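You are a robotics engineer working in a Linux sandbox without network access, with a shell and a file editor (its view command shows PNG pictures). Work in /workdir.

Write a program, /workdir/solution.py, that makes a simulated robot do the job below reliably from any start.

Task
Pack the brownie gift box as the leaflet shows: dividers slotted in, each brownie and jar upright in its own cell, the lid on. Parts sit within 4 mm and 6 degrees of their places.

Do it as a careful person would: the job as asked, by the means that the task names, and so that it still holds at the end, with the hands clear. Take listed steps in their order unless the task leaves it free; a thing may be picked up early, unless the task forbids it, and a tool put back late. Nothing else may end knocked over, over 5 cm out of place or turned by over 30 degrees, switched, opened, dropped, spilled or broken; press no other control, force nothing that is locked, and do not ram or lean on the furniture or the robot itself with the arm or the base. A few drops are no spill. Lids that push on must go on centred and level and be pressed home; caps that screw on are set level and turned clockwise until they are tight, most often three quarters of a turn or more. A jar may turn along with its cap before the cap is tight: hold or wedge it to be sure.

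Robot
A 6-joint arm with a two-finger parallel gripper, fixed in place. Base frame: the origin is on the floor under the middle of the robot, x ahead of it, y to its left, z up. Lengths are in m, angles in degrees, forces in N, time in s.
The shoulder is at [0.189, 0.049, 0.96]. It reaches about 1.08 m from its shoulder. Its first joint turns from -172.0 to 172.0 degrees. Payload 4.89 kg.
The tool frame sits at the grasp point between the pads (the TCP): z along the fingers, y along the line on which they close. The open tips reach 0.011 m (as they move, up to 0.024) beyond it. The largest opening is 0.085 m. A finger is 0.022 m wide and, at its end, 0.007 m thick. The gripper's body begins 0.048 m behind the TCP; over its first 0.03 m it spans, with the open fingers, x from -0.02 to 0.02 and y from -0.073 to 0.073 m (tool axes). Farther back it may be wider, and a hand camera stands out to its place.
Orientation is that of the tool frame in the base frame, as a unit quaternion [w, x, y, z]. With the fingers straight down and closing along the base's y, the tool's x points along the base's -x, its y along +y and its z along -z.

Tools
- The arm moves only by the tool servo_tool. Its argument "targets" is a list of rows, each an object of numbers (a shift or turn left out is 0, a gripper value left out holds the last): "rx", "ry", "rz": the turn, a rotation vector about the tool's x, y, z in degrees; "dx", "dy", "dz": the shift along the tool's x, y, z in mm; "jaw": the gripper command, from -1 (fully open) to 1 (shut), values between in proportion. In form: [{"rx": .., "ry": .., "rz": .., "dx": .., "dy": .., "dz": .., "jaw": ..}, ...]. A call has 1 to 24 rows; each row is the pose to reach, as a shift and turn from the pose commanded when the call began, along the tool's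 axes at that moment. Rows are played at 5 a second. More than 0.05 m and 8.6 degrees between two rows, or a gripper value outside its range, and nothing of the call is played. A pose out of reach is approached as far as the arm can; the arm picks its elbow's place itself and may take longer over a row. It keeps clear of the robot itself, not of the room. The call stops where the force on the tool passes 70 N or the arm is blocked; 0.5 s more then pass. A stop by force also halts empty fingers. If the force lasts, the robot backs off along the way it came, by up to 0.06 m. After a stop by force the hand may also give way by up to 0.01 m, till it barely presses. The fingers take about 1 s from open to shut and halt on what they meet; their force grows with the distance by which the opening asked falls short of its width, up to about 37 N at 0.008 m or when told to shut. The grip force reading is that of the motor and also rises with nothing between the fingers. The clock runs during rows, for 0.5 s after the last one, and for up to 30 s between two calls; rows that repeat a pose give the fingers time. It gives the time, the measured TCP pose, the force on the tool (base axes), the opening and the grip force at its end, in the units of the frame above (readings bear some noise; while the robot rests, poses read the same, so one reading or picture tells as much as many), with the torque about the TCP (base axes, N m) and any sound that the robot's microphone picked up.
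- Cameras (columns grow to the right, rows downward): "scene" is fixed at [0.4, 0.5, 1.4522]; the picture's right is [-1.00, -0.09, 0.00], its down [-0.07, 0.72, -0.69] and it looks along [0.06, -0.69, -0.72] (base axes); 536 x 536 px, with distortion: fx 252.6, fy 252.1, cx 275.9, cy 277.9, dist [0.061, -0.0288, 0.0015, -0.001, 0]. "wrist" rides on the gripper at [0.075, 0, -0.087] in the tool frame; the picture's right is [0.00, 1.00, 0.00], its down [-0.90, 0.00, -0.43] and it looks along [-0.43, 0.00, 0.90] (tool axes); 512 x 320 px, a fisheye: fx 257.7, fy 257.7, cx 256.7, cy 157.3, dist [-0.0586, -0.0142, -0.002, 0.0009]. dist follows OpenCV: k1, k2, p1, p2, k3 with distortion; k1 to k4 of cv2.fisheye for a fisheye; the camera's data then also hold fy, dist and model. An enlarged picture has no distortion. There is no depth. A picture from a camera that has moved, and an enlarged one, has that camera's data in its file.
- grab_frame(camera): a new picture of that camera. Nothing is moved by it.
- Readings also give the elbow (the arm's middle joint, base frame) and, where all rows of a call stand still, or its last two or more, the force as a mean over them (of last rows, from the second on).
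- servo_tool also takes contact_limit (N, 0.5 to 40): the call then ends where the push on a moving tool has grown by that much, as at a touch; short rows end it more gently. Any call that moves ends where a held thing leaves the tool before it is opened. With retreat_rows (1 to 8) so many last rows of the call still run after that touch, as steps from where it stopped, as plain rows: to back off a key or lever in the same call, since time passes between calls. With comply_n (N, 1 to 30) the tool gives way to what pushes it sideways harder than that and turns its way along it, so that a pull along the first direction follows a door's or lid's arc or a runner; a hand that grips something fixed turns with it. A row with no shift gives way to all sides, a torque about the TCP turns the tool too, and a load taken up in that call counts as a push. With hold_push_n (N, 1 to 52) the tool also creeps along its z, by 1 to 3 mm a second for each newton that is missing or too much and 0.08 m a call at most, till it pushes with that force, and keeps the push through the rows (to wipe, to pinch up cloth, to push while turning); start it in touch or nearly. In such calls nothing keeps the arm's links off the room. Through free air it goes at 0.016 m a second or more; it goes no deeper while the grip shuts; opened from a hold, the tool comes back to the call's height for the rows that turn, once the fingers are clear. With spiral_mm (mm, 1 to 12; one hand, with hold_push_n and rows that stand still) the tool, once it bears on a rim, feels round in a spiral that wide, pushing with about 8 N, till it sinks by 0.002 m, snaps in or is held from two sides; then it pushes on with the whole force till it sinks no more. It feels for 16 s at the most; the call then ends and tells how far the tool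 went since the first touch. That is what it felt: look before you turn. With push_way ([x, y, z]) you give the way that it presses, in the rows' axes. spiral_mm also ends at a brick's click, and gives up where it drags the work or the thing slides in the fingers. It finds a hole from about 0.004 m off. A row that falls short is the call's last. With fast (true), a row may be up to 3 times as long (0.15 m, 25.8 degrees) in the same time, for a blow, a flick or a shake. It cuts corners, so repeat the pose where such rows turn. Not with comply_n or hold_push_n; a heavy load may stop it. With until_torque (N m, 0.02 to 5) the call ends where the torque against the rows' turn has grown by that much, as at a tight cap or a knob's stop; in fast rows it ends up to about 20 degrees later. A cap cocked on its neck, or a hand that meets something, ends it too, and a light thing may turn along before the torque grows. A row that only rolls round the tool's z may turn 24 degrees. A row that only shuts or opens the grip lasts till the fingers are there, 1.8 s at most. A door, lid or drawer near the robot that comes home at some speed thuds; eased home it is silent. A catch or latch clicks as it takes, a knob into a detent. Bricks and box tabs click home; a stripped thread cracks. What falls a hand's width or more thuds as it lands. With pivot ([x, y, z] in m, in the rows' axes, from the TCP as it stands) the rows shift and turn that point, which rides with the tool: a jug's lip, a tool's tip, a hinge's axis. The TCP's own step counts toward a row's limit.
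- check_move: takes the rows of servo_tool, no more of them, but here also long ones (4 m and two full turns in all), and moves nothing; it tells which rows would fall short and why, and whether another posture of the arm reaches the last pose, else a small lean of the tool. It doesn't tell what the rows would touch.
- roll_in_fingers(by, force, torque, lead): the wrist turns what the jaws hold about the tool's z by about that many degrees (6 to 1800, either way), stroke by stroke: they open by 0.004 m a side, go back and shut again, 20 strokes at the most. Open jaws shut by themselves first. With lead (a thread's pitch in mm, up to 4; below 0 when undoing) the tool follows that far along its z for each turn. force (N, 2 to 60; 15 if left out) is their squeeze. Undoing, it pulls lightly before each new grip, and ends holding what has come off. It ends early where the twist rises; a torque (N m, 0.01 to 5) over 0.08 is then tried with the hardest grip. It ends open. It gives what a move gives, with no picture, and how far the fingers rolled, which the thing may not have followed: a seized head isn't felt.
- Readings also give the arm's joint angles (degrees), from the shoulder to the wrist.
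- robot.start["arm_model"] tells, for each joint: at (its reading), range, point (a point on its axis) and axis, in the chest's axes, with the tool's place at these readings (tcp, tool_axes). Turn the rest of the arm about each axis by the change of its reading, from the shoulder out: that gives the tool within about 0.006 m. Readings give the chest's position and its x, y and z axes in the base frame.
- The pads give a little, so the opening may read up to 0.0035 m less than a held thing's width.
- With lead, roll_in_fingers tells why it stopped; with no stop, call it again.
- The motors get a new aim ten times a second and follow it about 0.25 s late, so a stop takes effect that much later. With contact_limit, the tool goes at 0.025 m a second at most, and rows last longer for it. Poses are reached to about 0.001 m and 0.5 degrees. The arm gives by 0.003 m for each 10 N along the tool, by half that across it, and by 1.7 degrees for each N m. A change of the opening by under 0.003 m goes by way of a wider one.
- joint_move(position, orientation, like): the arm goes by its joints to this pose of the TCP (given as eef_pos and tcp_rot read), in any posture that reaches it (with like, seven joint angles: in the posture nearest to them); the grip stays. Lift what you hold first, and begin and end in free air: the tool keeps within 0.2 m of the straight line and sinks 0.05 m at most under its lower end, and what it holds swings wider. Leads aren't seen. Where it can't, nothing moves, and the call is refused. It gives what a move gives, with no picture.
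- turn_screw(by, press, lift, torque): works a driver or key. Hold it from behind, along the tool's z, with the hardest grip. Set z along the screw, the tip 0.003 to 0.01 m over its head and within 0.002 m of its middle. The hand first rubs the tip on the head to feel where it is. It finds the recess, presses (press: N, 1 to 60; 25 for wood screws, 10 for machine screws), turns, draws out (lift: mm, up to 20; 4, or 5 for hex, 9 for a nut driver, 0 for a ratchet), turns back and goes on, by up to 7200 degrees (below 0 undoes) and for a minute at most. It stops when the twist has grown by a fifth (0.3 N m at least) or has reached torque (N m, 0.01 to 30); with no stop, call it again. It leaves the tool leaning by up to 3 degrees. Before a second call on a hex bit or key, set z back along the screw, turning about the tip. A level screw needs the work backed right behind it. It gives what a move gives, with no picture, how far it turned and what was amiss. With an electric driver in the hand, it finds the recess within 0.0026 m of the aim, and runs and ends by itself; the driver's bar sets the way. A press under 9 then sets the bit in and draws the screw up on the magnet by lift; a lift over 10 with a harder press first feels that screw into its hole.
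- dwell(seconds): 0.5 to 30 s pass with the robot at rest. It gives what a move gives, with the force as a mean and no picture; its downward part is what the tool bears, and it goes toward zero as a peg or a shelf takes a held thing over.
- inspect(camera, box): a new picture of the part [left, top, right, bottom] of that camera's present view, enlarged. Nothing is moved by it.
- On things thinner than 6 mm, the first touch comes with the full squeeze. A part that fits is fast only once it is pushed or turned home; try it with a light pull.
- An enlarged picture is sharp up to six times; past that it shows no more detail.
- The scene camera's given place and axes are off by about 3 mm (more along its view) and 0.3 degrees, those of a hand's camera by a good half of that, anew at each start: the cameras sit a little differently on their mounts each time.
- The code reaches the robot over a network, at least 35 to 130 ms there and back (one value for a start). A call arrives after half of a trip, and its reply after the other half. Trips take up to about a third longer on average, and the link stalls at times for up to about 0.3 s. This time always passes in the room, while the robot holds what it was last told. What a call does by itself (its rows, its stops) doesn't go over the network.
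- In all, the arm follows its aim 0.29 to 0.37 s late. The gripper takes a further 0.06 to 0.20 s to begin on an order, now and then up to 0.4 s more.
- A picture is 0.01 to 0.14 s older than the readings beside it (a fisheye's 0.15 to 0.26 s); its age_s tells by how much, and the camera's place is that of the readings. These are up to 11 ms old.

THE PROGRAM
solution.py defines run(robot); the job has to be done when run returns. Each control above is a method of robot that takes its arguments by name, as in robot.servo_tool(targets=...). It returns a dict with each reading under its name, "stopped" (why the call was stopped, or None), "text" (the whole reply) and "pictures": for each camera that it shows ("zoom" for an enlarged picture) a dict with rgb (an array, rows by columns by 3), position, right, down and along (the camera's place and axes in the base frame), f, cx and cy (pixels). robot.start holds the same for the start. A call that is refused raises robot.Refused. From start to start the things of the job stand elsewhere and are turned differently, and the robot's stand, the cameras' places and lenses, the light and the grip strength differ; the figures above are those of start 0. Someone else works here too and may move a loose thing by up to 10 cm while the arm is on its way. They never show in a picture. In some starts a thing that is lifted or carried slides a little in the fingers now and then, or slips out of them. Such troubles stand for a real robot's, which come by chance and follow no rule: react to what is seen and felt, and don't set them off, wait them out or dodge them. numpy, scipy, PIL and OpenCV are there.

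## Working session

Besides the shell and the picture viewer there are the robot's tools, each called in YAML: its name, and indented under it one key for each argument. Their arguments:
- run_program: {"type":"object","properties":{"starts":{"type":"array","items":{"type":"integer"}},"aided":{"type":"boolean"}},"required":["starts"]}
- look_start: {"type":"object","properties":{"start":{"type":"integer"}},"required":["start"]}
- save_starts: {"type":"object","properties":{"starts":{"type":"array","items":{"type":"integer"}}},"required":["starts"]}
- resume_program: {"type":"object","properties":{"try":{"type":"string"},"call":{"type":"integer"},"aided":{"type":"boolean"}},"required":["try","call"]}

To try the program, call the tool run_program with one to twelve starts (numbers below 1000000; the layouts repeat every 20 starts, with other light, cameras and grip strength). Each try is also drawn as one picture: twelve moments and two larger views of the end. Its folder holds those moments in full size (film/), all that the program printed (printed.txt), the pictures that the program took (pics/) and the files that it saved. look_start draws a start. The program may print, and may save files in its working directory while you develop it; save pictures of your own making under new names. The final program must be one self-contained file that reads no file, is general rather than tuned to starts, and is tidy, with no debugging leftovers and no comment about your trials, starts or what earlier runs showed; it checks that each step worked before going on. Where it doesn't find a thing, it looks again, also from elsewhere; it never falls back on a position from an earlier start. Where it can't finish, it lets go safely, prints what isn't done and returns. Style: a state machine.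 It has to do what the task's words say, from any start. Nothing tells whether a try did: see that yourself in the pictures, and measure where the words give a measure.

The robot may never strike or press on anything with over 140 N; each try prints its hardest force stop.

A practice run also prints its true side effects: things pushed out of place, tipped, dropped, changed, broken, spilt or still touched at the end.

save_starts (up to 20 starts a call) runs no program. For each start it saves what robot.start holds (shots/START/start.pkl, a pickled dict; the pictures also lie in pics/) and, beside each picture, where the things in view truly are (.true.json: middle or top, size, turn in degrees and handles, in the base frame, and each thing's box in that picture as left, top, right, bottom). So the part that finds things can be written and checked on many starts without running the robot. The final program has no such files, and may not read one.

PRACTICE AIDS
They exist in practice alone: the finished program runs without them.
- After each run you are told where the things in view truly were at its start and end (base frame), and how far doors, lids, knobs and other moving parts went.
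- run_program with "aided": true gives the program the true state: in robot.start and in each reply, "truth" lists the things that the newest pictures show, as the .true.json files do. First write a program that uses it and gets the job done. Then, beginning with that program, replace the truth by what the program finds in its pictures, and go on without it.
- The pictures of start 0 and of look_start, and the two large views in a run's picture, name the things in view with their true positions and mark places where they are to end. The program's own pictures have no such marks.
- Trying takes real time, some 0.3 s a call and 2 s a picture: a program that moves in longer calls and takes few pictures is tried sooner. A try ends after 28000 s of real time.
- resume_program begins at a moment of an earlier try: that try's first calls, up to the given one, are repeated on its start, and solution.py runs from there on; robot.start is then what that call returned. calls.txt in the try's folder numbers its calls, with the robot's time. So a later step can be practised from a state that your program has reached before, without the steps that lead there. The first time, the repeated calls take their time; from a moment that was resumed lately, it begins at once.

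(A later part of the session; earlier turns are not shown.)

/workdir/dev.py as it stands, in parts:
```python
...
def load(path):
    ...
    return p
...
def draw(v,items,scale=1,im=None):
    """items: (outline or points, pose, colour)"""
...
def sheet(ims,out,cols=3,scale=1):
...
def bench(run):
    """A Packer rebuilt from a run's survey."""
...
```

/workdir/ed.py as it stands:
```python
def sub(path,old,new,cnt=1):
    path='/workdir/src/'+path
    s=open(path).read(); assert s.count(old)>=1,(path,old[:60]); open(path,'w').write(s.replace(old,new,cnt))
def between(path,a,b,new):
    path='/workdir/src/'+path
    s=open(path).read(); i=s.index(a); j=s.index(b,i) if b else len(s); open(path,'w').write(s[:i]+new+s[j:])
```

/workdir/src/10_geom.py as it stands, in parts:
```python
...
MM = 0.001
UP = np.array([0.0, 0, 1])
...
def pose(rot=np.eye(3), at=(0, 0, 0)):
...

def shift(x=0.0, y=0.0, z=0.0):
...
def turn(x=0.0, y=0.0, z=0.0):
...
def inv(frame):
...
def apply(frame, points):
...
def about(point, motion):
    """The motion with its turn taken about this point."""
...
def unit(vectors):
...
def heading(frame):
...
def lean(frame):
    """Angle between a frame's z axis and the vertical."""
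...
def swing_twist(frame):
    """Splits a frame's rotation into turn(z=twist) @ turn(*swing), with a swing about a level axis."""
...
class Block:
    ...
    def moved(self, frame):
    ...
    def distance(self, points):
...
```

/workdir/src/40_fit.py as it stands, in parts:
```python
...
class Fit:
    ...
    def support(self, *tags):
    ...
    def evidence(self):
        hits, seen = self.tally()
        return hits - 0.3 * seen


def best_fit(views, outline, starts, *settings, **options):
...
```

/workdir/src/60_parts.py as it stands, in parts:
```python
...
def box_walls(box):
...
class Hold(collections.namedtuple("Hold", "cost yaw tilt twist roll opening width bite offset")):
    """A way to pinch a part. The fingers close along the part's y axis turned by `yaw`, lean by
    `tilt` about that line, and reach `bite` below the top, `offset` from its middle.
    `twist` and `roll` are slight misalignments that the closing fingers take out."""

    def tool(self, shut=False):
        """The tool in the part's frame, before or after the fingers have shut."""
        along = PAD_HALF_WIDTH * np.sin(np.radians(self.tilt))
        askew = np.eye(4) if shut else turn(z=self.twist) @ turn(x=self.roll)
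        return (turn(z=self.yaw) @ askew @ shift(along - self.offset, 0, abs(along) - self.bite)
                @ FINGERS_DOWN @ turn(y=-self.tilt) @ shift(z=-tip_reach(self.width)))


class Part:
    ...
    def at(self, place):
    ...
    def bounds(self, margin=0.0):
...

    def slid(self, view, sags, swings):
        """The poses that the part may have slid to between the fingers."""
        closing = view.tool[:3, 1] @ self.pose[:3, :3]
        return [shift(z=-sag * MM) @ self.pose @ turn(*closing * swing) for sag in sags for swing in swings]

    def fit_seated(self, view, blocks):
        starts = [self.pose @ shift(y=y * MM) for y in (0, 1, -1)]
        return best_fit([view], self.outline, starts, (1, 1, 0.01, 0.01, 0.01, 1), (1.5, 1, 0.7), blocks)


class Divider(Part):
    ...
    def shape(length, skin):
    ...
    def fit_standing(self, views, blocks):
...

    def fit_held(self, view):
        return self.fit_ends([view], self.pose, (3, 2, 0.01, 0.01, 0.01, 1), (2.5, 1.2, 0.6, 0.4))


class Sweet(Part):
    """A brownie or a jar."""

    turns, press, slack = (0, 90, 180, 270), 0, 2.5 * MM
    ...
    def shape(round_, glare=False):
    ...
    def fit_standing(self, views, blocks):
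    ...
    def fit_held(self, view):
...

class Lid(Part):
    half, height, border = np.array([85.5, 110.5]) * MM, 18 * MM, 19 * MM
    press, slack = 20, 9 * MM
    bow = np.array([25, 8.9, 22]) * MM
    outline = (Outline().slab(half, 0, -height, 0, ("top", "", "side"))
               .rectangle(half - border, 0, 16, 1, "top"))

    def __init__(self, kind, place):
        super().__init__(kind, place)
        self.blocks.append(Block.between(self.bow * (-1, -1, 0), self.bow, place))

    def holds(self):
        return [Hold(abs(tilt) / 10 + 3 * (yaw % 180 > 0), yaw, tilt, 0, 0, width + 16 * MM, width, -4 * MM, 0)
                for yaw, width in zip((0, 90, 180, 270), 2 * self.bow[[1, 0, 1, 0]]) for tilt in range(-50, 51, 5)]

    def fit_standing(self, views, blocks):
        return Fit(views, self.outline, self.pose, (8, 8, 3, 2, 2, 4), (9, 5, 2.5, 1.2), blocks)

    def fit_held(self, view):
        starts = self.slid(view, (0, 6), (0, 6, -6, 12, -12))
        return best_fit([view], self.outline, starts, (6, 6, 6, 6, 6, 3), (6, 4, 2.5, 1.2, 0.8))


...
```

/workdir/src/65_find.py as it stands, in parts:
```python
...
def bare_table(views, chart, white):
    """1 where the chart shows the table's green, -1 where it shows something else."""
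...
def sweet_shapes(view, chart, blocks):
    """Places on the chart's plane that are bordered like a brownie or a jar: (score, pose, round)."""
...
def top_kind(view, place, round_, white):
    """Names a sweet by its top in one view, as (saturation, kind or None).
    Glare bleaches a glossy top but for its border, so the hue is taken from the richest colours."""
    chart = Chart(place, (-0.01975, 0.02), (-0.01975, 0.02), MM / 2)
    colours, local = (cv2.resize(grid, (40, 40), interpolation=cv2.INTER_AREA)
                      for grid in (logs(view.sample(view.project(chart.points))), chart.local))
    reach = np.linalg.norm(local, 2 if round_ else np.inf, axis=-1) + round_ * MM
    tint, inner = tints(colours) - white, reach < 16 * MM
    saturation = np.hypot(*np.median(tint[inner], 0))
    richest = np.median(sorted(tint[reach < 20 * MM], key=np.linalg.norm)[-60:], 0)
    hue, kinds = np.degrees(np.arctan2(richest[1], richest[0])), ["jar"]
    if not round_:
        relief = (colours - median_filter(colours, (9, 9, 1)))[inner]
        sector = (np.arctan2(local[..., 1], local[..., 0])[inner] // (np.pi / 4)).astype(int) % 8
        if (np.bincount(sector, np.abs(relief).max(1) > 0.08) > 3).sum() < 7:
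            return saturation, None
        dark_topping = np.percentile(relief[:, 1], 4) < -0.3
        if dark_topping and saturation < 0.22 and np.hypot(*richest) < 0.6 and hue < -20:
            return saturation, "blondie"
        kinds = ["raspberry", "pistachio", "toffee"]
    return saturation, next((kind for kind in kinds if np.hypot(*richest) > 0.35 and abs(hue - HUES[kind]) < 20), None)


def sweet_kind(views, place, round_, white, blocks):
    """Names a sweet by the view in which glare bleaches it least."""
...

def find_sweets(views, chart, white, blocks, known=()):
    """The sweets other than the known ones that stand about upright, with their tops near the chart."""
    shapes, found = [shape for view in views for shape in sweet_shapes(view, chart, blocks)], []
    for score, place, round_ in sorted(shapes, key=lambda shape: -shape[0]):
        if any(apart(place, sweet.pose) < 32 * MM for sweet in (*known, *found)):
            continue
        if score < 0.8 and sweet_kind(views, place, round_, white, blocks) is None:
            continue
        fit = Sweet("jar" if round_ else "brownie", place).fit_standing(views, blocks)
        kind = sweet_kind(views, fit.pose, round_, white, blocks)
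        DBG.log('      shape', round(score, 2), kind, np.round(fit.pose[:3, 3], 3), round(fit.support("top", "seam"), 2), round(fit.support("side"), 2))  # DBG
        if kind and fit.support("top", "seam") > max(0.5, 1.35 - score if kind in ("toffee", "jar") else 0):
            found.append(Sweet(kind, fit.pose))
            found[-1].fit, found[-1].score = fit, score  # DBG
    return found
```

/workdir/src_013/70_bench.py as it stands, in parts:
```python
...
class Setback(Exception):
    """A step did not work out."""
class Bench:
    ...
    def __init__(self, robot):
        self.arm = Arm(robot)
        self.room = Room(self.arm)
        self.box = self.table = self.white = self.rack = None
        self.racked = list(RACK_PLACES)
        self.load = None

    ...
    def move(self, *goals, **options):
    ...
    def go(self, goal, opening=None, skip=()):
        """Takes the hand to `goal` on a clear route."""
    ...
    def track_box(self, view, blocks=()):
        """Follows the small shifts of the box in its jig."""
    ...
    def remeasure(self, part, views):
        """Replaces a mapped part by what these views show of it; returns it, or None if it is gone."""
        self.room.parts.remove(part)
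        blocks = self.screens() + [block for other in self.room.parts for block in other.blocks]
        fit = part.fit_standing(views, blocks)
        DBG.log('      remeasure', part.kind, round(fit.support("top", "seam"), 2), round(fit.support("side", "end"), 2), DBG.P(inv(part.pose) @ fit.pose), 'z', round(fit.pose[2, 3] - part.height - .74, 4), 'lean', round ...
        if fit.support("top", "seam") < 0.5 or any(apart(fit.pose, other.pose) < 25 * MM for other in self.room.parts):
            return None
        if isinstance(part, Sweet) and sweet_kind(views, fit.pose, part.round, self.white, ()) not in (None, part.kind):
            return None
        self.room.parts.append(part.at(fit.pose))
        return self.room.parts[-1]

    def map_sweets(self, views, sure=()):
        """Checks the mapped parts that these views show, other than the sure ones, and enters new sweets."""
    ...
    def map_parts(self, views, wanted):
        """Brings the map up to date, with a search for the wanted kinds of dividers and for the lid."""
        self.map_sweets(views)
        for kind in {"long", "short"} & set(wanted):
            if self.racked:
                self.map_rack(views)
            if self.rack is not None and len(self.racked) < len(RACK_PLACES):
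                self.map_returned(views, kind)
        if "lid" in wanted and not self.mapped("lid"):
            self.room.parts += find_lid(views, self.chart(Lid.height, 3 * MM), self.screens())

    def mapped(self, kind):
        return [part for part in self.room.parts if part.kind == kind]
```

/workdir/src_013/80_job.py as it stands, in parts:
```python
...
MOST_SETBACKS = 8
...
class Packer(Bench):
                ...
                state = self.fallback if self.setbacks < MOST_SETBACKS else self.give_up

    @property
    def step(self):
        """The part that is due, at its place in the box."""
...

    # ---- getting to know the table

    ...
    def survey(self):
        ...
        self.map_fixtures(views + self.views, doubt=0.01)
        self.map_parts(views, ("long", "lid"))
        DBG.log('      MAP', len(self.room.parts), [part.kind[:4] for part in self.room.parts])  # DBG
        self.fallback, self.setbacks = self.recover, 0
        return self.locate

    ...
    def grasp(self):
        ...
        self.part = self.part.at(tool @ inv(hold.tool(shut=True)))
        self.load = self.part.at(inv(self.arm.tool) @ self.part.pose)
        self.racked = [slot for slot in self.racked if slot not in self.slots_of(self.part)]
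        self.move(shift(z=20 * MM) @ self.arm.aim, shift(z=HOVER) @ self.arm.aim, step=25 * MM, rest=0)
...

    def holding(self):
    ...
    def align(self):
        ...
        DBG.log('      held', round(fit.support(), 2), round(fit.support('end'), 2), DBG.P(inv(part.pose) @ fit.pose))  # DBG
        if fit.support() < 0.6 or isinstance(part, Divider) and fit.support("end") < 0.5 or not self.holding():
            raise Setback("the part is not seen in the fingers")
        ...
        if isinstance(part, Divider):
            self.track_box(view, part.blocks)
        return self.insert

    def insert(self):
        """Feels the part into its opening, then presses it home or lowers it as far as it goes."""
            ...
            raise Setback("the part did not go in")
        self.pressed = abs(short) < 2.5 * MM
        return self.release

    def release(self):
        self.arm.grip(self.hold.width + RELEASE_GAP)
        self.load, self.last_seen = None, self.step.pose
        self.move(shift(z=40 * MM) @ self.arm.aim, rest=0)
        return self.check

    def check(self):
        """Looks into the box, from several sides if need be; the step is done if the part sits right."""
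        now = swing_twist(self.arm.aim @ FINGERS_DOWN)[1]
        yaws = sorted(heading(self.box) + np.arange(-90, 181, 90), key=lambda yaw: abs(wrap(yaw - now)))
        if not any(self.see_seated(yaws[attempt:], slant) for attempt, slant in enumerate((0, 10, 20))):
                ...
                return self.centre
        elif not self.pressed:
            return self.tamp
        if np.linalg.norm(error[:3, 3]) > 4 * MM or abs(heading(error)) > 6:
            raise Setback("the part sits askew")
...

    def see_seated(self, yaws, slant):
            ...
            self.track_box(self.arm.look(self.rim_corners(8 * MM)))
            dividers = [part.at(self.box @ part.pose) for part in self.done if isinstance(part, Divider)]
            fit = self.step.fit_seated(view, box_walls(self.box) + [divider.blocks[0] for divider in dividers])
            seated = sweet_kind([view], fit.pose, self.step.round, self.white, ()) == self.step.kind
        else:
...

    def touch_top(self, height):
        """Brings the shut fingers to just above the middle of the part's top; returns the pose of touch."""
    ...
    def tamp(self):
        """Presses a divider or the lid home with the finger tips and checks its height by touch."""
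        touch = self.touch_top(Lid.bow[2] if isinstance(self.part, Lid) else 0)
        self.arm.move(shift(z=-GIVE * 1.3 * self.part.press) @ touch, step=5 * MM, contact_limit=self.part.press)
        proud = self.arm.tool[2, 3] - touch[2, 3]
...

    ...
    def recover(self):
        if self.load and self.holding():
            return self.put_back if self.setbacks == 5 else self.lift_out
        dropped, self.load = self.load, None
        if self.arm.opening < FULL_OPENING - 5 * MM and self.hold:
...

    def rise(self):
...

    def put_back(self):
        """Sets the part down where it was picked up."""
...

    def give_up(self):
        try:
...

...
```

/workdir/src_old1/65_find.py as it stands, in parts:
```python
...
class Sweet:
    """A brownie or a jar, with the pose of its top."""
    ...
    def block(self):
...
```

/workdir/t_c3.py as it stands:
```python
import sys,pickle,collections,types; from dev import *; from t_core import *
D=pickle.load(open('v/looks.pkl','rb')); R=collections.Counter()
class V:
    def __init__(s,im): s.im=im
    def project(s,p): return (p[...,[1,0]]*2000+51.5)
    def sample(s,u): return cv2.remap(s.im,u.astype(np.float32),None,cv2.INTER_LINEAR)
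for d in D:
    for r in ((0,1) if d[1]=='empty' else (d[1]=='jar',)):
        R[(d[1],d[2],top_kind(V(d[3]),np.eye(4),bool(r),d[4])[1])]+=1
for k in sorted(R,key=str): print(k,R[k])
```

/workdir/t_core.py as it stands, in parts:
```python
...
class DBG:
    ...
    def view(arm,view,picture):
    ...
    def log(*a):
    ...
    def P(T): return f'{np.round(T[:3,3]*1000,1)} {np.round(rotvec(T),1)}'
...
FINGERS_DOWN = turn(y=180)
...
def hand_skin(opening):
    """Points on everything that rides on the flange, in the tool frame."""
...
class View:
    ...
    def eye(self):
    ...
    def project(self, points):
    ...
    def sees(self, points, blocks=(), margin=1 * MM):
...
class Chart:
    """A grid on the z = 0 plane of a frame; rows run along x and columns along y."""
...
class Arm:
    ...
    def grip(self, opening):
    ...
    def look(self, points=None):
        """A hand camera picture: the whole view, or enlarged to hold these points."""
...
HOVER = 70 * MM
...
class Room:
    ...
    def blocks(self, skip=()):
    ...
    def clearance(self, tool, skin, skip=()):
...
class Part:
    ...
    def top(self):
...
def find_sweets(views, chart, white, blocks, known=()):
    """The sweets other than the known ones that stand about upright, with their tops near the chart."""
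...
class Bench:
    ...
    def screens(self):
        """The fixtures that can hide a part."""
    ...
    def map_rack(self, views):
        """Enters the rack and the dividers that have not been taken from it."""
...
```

```bash
cd /workdir && python3 - <<'EOF'
from ed import *
# parts
sub('60_parts.py','''    `twist` and `roll` are slight misalignments that the closing fingers take out."""''','''    `twist` and `roll` are slight misalignments; the closing fingers take out the twist."""''')
sub('60_parts.py','''        askew = np.eye(4) if shut else turn(z=self.twist) @ turn(x=self.roll)
''','''        askew = turn(z=0 if shut else self.twist) @ turn(x=self.roll)
''')
between('60_parts.py','    def slid(self','    def fit_seated','''    def slid(self, view, frame, slides, swings):
        """Poses that the part may have slid to between the fingers."""
        return [shift(*slide * MM) @ about(frame[:3, 3], turn(*view.tool[:3, 1] * swing)) @ frame
                for slide in slides for swing in swings]

''')
between('60_parts.py','''    def fit_held(self, view):
        starts = self.slid(view, (0, 4, 8)''','class Lid','''    def fit_held(self, view, blocks=()):
        starts = self.slid(view, self.pose, np.outer((0, -4, -8), UP), (0, 10, -10, 20, -20))
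        rough = best_fit([view], self.outline, starts, (6, 6, 6, 8, 8, 5), (6, 4, 2.5, 1.2, 0.8), blocks).pose
        across = unit(np.cross(view.tool[:3, 1], rough[:3, 3] - view.eye))
        starts = self.slid(view, rough, np.outer((0, 3, -3), across), (0, 5, -5, 12, -12))
        return best_fit([view], self.outline, starts, (6, 6, 6, 8, 8, 5), (2.5, 1.5, 1, 0.8), blocks)

    def fit_seated(self, view, blocks):
        starts = [self.pose @ shift(x * MM, y * MM) for x in (0, 2, -2) for y in (0, 2, -2)]
        starts += [] if self.round else [self.pose @ turn(z=yaw) for yaw in (6, -6)]
        outline, spin = self.shape(self.round, glare=self.kind == "toffee"), 0.01 if self.round else 4
        return best_fit([view], outline, starts, (2, 2, 0.01, 0.01, 0.01, spin), (2, 1.2, 0.8), blocks)


''')
sub('60_parts.py','18 * MM, 19 * MM','18 * MM, 18.45 * MM')
sub('60_parts.py','''        starts = self.slid(view, (0, 6), (0, 6, -6, 12, -12))
        return best_fit([view], self.outline, starts, (6, 6, 6, 6, 6, 3), (6, 4, 2.5, 1.2, 0.8))
''','''        starts = self.slid(view, self.pose, np.outer((0, -6), UP), (0, 6, -6, 12, -12))
        return best_fit([view], self.outline, starts, (6, 6, 6, 6, 6, 3), (6, 4, 2.5, 1.2, 0.8))

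    def fit_seated(self, view, blocks):
        return self.fit_standing([view], blocks)
''')
sub('60_parts.py','''    def fit_seated(self, view, blocks):
        starts = [self.pose @ shift(y=y * MM) for y in (0, 1, -1)]
        return best_fit([view], self.outline, starts, (1, 1, 0.01, 0.01, 0.01, 1), (1.5, 1, 0.7), blocks)

''','')
sub('60_parts.py','''(2.5, 1.2, 0.6, 0.4))
''','''(2.5, 1.2, 0.6, 0.4))

    def fit_seated(self, view, blocks):
        starts = [self.pose @ shift(y=y * MM) for y in (0, 1, -1)]
        return best_fit([view], self.outline, starts, (1, 1, 0.01, 0.01, 0.01, 1), (1.5, 1, 0.7), blocks)
''')
sub('40_fit.py','return hits - 0.3 * seen','return hits - 0.4 * seen')
# finding
sub('65_find.py','''        if kind and fit.support("top", "seam") > max(0.5, 1.35 - score if kind in ("toffee", "jar") else 0):
''','''        solid = all(block.distance(apply(fit.pose, -15 * MM * UP)) > 8 * MM for block in blocks)
        if kind and solid and fit.support("top", "seam") > max(0.5, 1.35 - score if round_ else 0):
''')
# bench
sub('70_bench.py','''        self.box = self.table = self.white = self.rack = None
''','''        self.box = self.table = self.white = self.rack = self.bare = None
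''')
sub('70_bench.py','''    def mapped(self, kind):''','''    def map_bare_table(self, views):
        """Notes the places around the box where there is plain table to stand a sweet on."""
        chart = Chart(self.table, (-0.22, 0.3), (-0.45, 0.45), 5 * MM)
        plain = cv2.blur(bare_table(views, chart, self.white), (15, 15), borderType=cv2.BORDER_CONSTANT) > 0.9
        self.bare = chart.points[::3, ::3][plain[::3, ::3]]

    def free_spots(self):
        """The plain places on the table, those with the most room around them first."""
        gaps = np.min([block.distance(self.bare + 0.04 * UP) for block in self.room.blocks(skip=["table"])], 0)
        return self.bare[np.argsort(0.1 * np.linalg.norm(self.bare - self.box[:3, 3], axis=1) - gaps.clip(0, 0.1))]

    def cell_walls(self, dividers):
        return box_walls(self.box) + [divider.blocks[0].moved(self.box) for divider in dividers]

    def mapped(self, kind):''')
# job
sub('80_job.py','''        self.map_parts(views, ("long", "lid"))
''','''        self.map_parts(views, ("long", "lid"))
        self.map_bare_table(views)
''')
sub('80_job.py','''        self.load = self.part.at(inv(self.arm.tool) @ self.part.pose)
''','''        x, _, z = (inv(self.arm.tool) @ tool)[:3, 3]
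        self.load = self.part.at(shift(x, 0, z) @ inv(hold.tool(shut=True)))
''')
sub('80_job.py','''            self.track_box(view, part.blocks)
        return self.insert
''','''            self.track_box(view, part.blocks)
        return self.set_aside if self.hold.roll else self.insert
''')
sub('80_job.py','''        if fit.support() < 0.6 or isinstance(part, Divider) and fit.support("end") < 0.5 or not self.holding():''',
'''        if fit.support() < 0.72 or isinstance(part, Divider) and fit.support("end") < 0.5 or not self.holding():''')
sub('80_job.py','''        self.pressed = abs(short) < 2.5 * MM
        return self.release
''','''        self.pressed = abs(short) < 2.5 * MM
        return self.confirm if isinstance(self.load, Sweet) else self.release

    def confirm(self):
        """Makes sure that a sweet has not caught on an edge and swung round between the fingers."""
        part = self.load.at(self.arm.tool @ self.load.pose)
        fit = part.fit_held(self.arm.look(part.bounds(12 * MM)), self.cell_walls())
        off = np.linalg.norm((inv(self.step.pose) @ fit.pose)[:2, 3])
        DBG.log('      confirm', round(fit.support(), 2), DBG.P(inv(part.pose) @ fit.pose), round(off * 1000, 1))  # DBG
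        if fit.support() < 0.6 or lean(fit.pose) > 15 or off > 7 * MM:
            raise Setback("the part has turned in the fingers")
        return self.release
''')
sub('70_bench.py','''    def cell_walls(self, dividers):
        return box_walls(self.box) + [divider.blocks[0].moved(self.box) for divider in dividers]

''','')
sub('80_job.py','''    # ---- getting to know''','''    def cell_walls(self):
        return box_walls(self.box) + [part.blocks[0].moved(self.box) for part in self.done if isinstance(part, Divider)]

    # ---- getting to know''')
sub('80_job.py','''            dividers = [part.at(self.box @ part.pose) for part in self.done if isinstance(part, Divider)]
            fit = self.step.fit_seated(view, box_walls(self.box) + [divider.blocks[0] for divider in dividers])
''','''            fit = self.step.fit_seated(view, self.cell_walls())
''')
sub('80_job.py','''        elif not self.pressed:
            return self.tamp
''','''        elif not self.pressed or error[2, 3] > 3 * MM and self.nudges < 2:
            return self.tamp
''')
sub('80_job.py','''        touch = self.touch_top(Lid.bow[2] if isinstance(self.part, Lid) else 0)
''','''        self.nudges, self.part = self.nudges + 1, self.step
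        touch = self.touch_top(Lid.bow[2] if isinstance(self.part, Lid) else 0)
''')
sub('80_job.py','''            return self.put_back if self.setbacks == 5 else self.lift_out
''','''            if isinstance(self.load, Sweet) and self.setbacks % 2 == 0:
                return self.set_aside
            return self.put_back if self.setbacks == 5 else self.lift_out
''')
between('80_job.py','    def put_back(self):','    def give_up','''    def set_aside(self):
        """Stands a sweet in the open, where it can be taken with a better hold."""
        now = swing_twist(self.arm.aim @ FINGERS_DOWN)[1] - heading(self.arm.aim @ self.load.pose)
        yaw = swing_twist(self.arm.aim @ FINGERS_DOWN)[1] - now
        tools = [shift(*spot + self.load.height * UP) @ turn(z=yaw + change) @ inv(self.load.pose)
                 for spot in self.free_spots()[:40:4] for change in (0, 45, -45, 90, -90, 180)]
        skin = hand_skin(self.hold.opening)
        tool = max(tools, key=lambda tool: min(self.room.clearance(tool, skin, ["table"]), self.room.ENOUGH))
        self.part = self.load.at(tool @ self.load.pose)
        return self.put_back

    def put_back(self):
        """Sets the part down at its place on the table."""
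        tool = self.part.pose @ inv(self.load.pose)
        self.rise()
        self.go(shift(z=HOVER) @ tool)
        self.arm.move(shift(z=-3 * MM) @ tool, step=5 * MM, contact_limit=3)
        if self.arm.tool[2, 3] > tool[2, 3] + 14 * MM and self.setbacks < MOST_SETBACKS:
            self.bare = self.bare[np.linalg.norm(self.bare - self.part.pose[:3, 3], axis=1) > 0.08]
            raise Setback("something is in the way")
        self.arm.grip(self.hold.opening)
        self.load, self.last_seen = None, self.part.pose
        self.rise()
        self.room.parts.insert(0, self.part)
        return self.locate

''')
sub('80_job.py','''        now = swing_twist(self.arm.aim @ FINGERS_DOWN)[1] - heading(self.arm.aim @ self.load.pose)
        yaw = swing_twist(self.arm.aim @ FINGERS_DOWN)[1] - now
''','''        yaw = heading(self.arm.aim @ self.load.pose)
''')
EOF
./build.sh; python3 t_s.py runs/013* 2>&1 | cut -c1-170; python3 - <<'EOF'
from dev import *; from t_core import *
DBG.log=lambda *a:None
for r in ('runs/013_start41','runs/013_start44','runs/013_start47'):
    b=bench(r); b.map_parts(b.sv,('long','lid')); b.map_bare_table(b.sv); S=b.free_spots()
    print(len(b.bare),np.round(apply(inv(b.table),S[:40:8])[:,:2]*1000).tolist(), np.round(np.min([k.distance(S[:40:8]+.04*UP) for k in b.room.blocks(['table'])],0),3))
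EOF
```

```text
runs/013_start41 12 13.5 [('blondie', 1), ('jar', 2), ('pistachio', 2), ('raspberry', 2), ('toffee', 5)]
   blondie 0.93 top0.75 foot0.63 blondie [-2  0  1] tilt 7/0
   toffee 0.74 top0.56 foot0.15 - [ 78 -20   0] tilt 10/0
runs/013_start42 12 18.1 [('blondie', 2), ('jar', 2), ('pistachio', 2), ('raspberry', 2), ('toffee', 4)]
   jar 1.01 top0.59 foot0.52 toffee sauce [ 0 -1 -1] tilt 2/0
   toffee 0.99 top1.00 foot1.00 toffee brown [-2  2  4] tilt 1/0
   pistachio 0.93 top0.93 foot0.97 pistachio br [-3  0  4] tilt 5/12
   blondie 0.61 top0.51 foot0.69 - [-8 90 -1] tilt 8/0
   blondie 0.59 top0.52 foot0.66 blondie [-2  0 -1] tilt 4/0
runs/013_start44 13 13.7 [('blondie', 3), ('jar', 2), ('pistachio', 2), ('raspberry', 2), ('toffee', 4)]
   toffee 0.97 top0.97 foot0.60 toffee brown [ 1  0 -6] tilt 13/0
   blondie 0.96 top0.71 foot0.76 - [  -7 -144    1] tilt 5/0
   pistachio 0.92 top0.71 foot0.79 pistachio br [ 0 -1  0] tilt 5/0
   pistachio 0.87 top0.86 foot1.00 pistachio br [-2  2  4] tilt 2/0
   blondie 0.73 top0.53 foot0.66 - [-85 220   6] tilt 5/0
runs/013_start45 13 13.0 [('blondie', 2), ('jar', 2), ('pistachio', 2), ('raspberry', 2), ('toffee', 5)]
   toffee 0.98 top0.78 foot0.90 toffee brown [ 0 -2 -1] tilt 6/0
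   pistachio 0.85 top0.97 foot0.96 pistachio br [0 0 5] tilt 0/0
   toffee 0.64 top0.71 foot0.00 - [ 18 397  23] tilt 4/0
   blondie 0.63 top0.72 foot0.88 - [69 42 -1] tilt 2/0
runs/013_start47 12 12.8 [('blondie', 2), ('jar', 2), ('pistachio', 2), ('raspberry', 2), ('toffee', 4)]
   jar 1.02 top0.67 foot0.53 toffee sauce [-2  0  1] tilt 1/0
   toffee 1.01 top0.70 foot0.81 toffee brown [ 5 -1 -5] tilt 2/0
   blondie 0.97 top0.60 foot0.60 - [114 146  -6] tilt 3/19
   jar 0.96 top0.55 foot0.54 toffee sauce [ 0  3 -1] tilt 14/19
   blondie 0.83 top0.96 foot0.63 blondie [-3  0 -1] tilt 5/8
runs/013_start58 12 14.3 [('blondie', 2), ('jar', 2), ('pistachio', 2), ('raspberry', 2), ('toffee', 4)]
   toffee 1.02 top0.98 foot1.00 toffee brown [0 1 3] tilt 0/0
   blondie 0.97 top0.96 foot0.86 - [109 238  -6] tilt 3/0
   pistachio 0.89 top0.85 foot0.72 pistachio br [-2  0  7] tilt 7/16
283 [[-175.0, -15.0], [110.0, 405.0], [-160.0, -45.0], [155.0, -45.0], [170.0, -75.0]] [0.086 0.108 0.072 0.067 0.068]
176 [[-175.0, 150.0], [-175.0, 90.0], [-160.0, 0.0], [-160.0, 90.0], [-160.0, 180.0]] [0.092 0.086 0.072 0.072 0.068]
213 [[185.0, 135.0], [200.0, 150.0], [170.0, 90.0], [-160.0, 30.0], [155.0, 150.0]] [0.097 0.091 0.08  0.072 0.074]
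```

```bash
cd /workdir && cat > t_s2.py <<'EOF'
from t_core import *
import dev,truth,sys
DBG.log=lambda *a:None
ims=[]
for run in sys.argv[1:]:
    b=dev.bench(run); b.map_rack(b.sv)
    S=find_sweets(b.sv,b.chart(.034,.0015),b.white,b.screens())
    print(run,len(S),sorted(collections.Counter(w.kind for w in S).items()))
    for w in S:
        if w.score<.8:
            v=max(b.sv,key=lambda v:v.sees(w.top()).mean()-np.linalg.norm(v.project(w.pose[:3,3])-256)/1000)
            im=dev.draw(v,[(w.outline,w.fit.pose,(0,255,255))],2); c=(v.project(w.pose[:3,3])*2).astype(int)
            im=cv2.copyMakeBorder(im,100,100,100,100,0)[c[1]:c[1]+200,c[0]:c[0]+200].copy(); cv2.putText(im,f'{run[-2:]} {w.kind} {w.score:.2f} {w.fit.support("top","seam"):.2f}',(2,14),0,.5,(255,0,0),1); ims.append(im)
dev.sheet(ims,'v/a.png',6)
EOF
python3 t_s2.py runs/013* runs/012*
```

```text
runs/013_start41 12 [('blondie', 1), ('jar', 2), ('pistachio', 2), ('raspberry', 2), ('toffee', 5)]
runs/013_start42 12 [('blondie', 2), ('jar', 2), ('pistachio', 2), ('raspberry', 2), ('toffee', 4)]
runs/013_start44 13 [('blondie', 3), ('jar', 2), ('pistachio', 2), ('raspberry', 2), ('toffee', 4)]
runs/013_start45 13 [('blondie', 2), ('jar', 2), ('pistachio', 2), ('raspberry', 2), ('toffee', 5)]
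runs/013_start47 12 [('blondie', 2), ('jar', 2), ('pistachio', 2), ('raspberry', 2), ('toffee', 4)]
runs/013_start58 12 [('blondie', 2), ('jar', 2), ('pistachio', 2), ('raspberry', 2), ('toffee', 4)]
runs/012_start21 12 [('blondie', 2), ('jar', 2), ('pistachio', 2), ('raspberry', 2), ('toffee', 4)]
runs/012_start24 12 [('blondie', 2), ('jar', 2), ('pistachio', 2), ('raspberry', 2), ('toffee', 4)]
runs/012_start26 12 [('blondie', 2), ('jar', 2), ('pistachio', 2), ('raspberry', 2), ('toffee', 4)]
runs/012_start38 12 [('blondie', 2), ('jar', 2), ('pistachio', 2), ('raspberry', 2), ('toffee', 4)]
```

View /workdir/v/a.png

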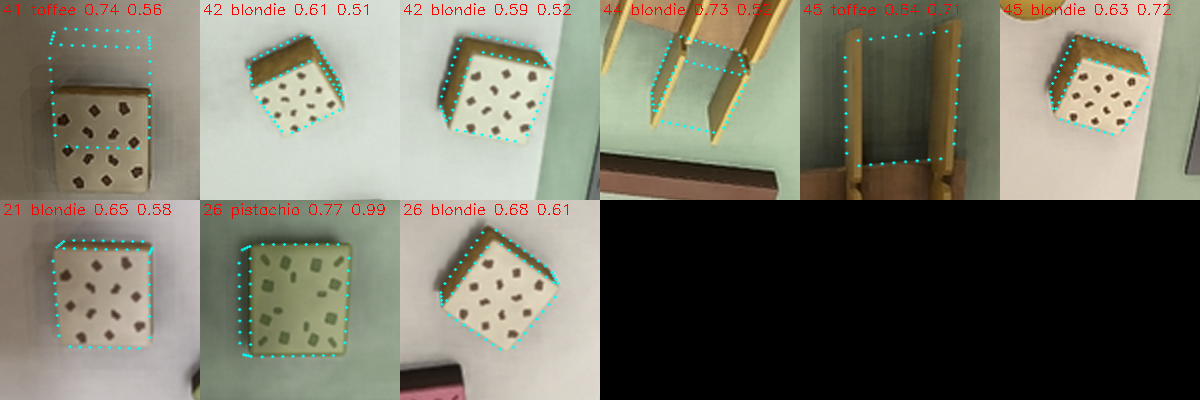

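```bash
cd /workdir && python3 - <<'EOF'
from ed import *
sub('65_find.py','''        dark_topping = np.percentile(relief[:, 1], 4) < -0.3
        if dark_topping and saturation < 0.22 and np.hypot(*richest) < 0.6 and hue < -20:
            return saturation, "blondie"
        kinds = ["raspberry", "pistachio", "toffee"]
''','''        darkest = np.percentile(relief[:, 1], 4)
        if darkest < -0.35 and saturation < 0.22 and np.hypot(*richest) < 0.6 and hue < -20:
            return saturation, "blondie"
        kinds = ["raspberry", "pistachio"] * int(darkest < -0.2) + ["toffee"] * int(darkest > -0.4)
''')
between('65_find.py','def find_sweets',None,'''def find_sweets(views, chart, white, blocks, known=()):
    """The sweets other than the known parts that stand about upright, with their tops near the chart."""
    shapes, found = [shape for view in views for shape in sweet_shapes(view, chart, blocks)], []

    def taken(place):
        middle = apply(place, -15 * MM * UP)
        return any(block.distance(middle) < 8 * MM for block in blocks) or any(
            part.blocks[0].distance(middle) < (18 if isinstance(part, Divider) else 12) * MM for part in (*known, *found))

    for score, place, round_ in sorted(shapes, key=lambda shape: -shape[0]):
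        if taken(place) or score < 0.8 and sweet_kind(views, place, round_, white, blocks) is None:
            continue
        fit = Sweet("jar" if round_ else "brownie", place).fit_standing(views, blocks)
        kind = sweet_kind(views, fit.pose, round_, white, blocks)
        DBG.log('      shape', round(score, 2), kind, np.round(fit.pose[:3, 3], 3), round(fit.support("top", "seam"), 2), round(fit.support("side"), 2))  # DBG
        needed = max(0.5, 1.35 - score if kind in ("toffee", "jar") else 0)
        if kind and fit.support("top", "seam") > needed and not taken(fit.pose):
            found.append(Sweet(kind, fit.pose))
            found[-1].fit, found[-1].score = fit, score  # DBG
    return found
''')
sub('70_bench.py','''        self.map_sweets(views)
        for kind in''','''        for kind in''')
sub('70_bench.py','''Lid.height, 3 * MM), self.screens())
''','''Lid.height, 3 * MM), self.screens())
        self.map_sweets(views)
''')
sub('70_bench.py','''not in (None, part.kind):
            return None''','''not in (None, part.kind):
            return None''')
EOF
./build.sh; sed -i 's/b.white,b.screens())/b.white,b.screens(),b.room.parts)/' t_s2.py; python3 t_c3.py | grep -v "sv'" | tr '\n' ' '; python3 t_s2.py runs/013* runs/012* | cut -c1-120
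```

```text
('blondie', 'box', 'blondie') 11 ('empty', 'box', 'jar') 6 ('empty', 'box', 'toffee') 1 ('empty', 'box', None) 115 ('empty', 'rack', 'jar') 161 ('empty', 'rack', 'toffee') 1 ('empty', 'rack', None) 194 ('jar', 'box', 'jar') 20 ('pistachio', 'box', 'pistachio') 15 ('raspberry', 'box', 'raspberry') 11 ('raspberry', 'box', None) 1 ('toffee', 'box', 'toffee') 39 runs/013_start41 11 [('blondie', 1), ('jar', 2), ('pistachio', 2), ('raspberry', 2), ('toffee', 4)]
runs/013_start42 12 [('blondie', 2), ('jar', 2), ('pistachio', 2), ('raspberry', 2), ('toffee', 4)]
runs/013_start44 12 [('blondie', 2), ('jar', 2), ('pistachio', 2), ('raspberry', 2), ('toffee', 4)]
runs/013_start45 12 [('blondie', 2), ('jar', 2), ('pistachio', 2), ('raspberry', 2), ('toffee', 4)]
runs/013_start47 12 [('blondie', 2), ('jar', 2), ('pistachio', 2), ('raspberry', 2), ('toffee', 4)]
runs/013_start58 12 [('blondie', 2), ('jar', 2), ('pistachio', 2), ('raspberry', 2), ('toffee', 4)]
runs/012_start21 12 [('blondie', 2), ('jar', 2), ('pistachio', 2), ('raspberry', 2), ('toffee', 4)]
runs/012_start24 12 [('blondie', 2), ('jar', 2), ('pistachio', 2), ('raspberry', 2), ('toffee', 4)]
runs/012_start26 12 [('blondie', 2), ('jar', 2), ('pistachio', 2), ('raspberry', 2), ('toffee', 4)]
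runs/012_start38 12 [('blondie', 2), ('jar', 2), ('pistachio', 2), ('raspberry', 2), ('toffee', 4)]
```

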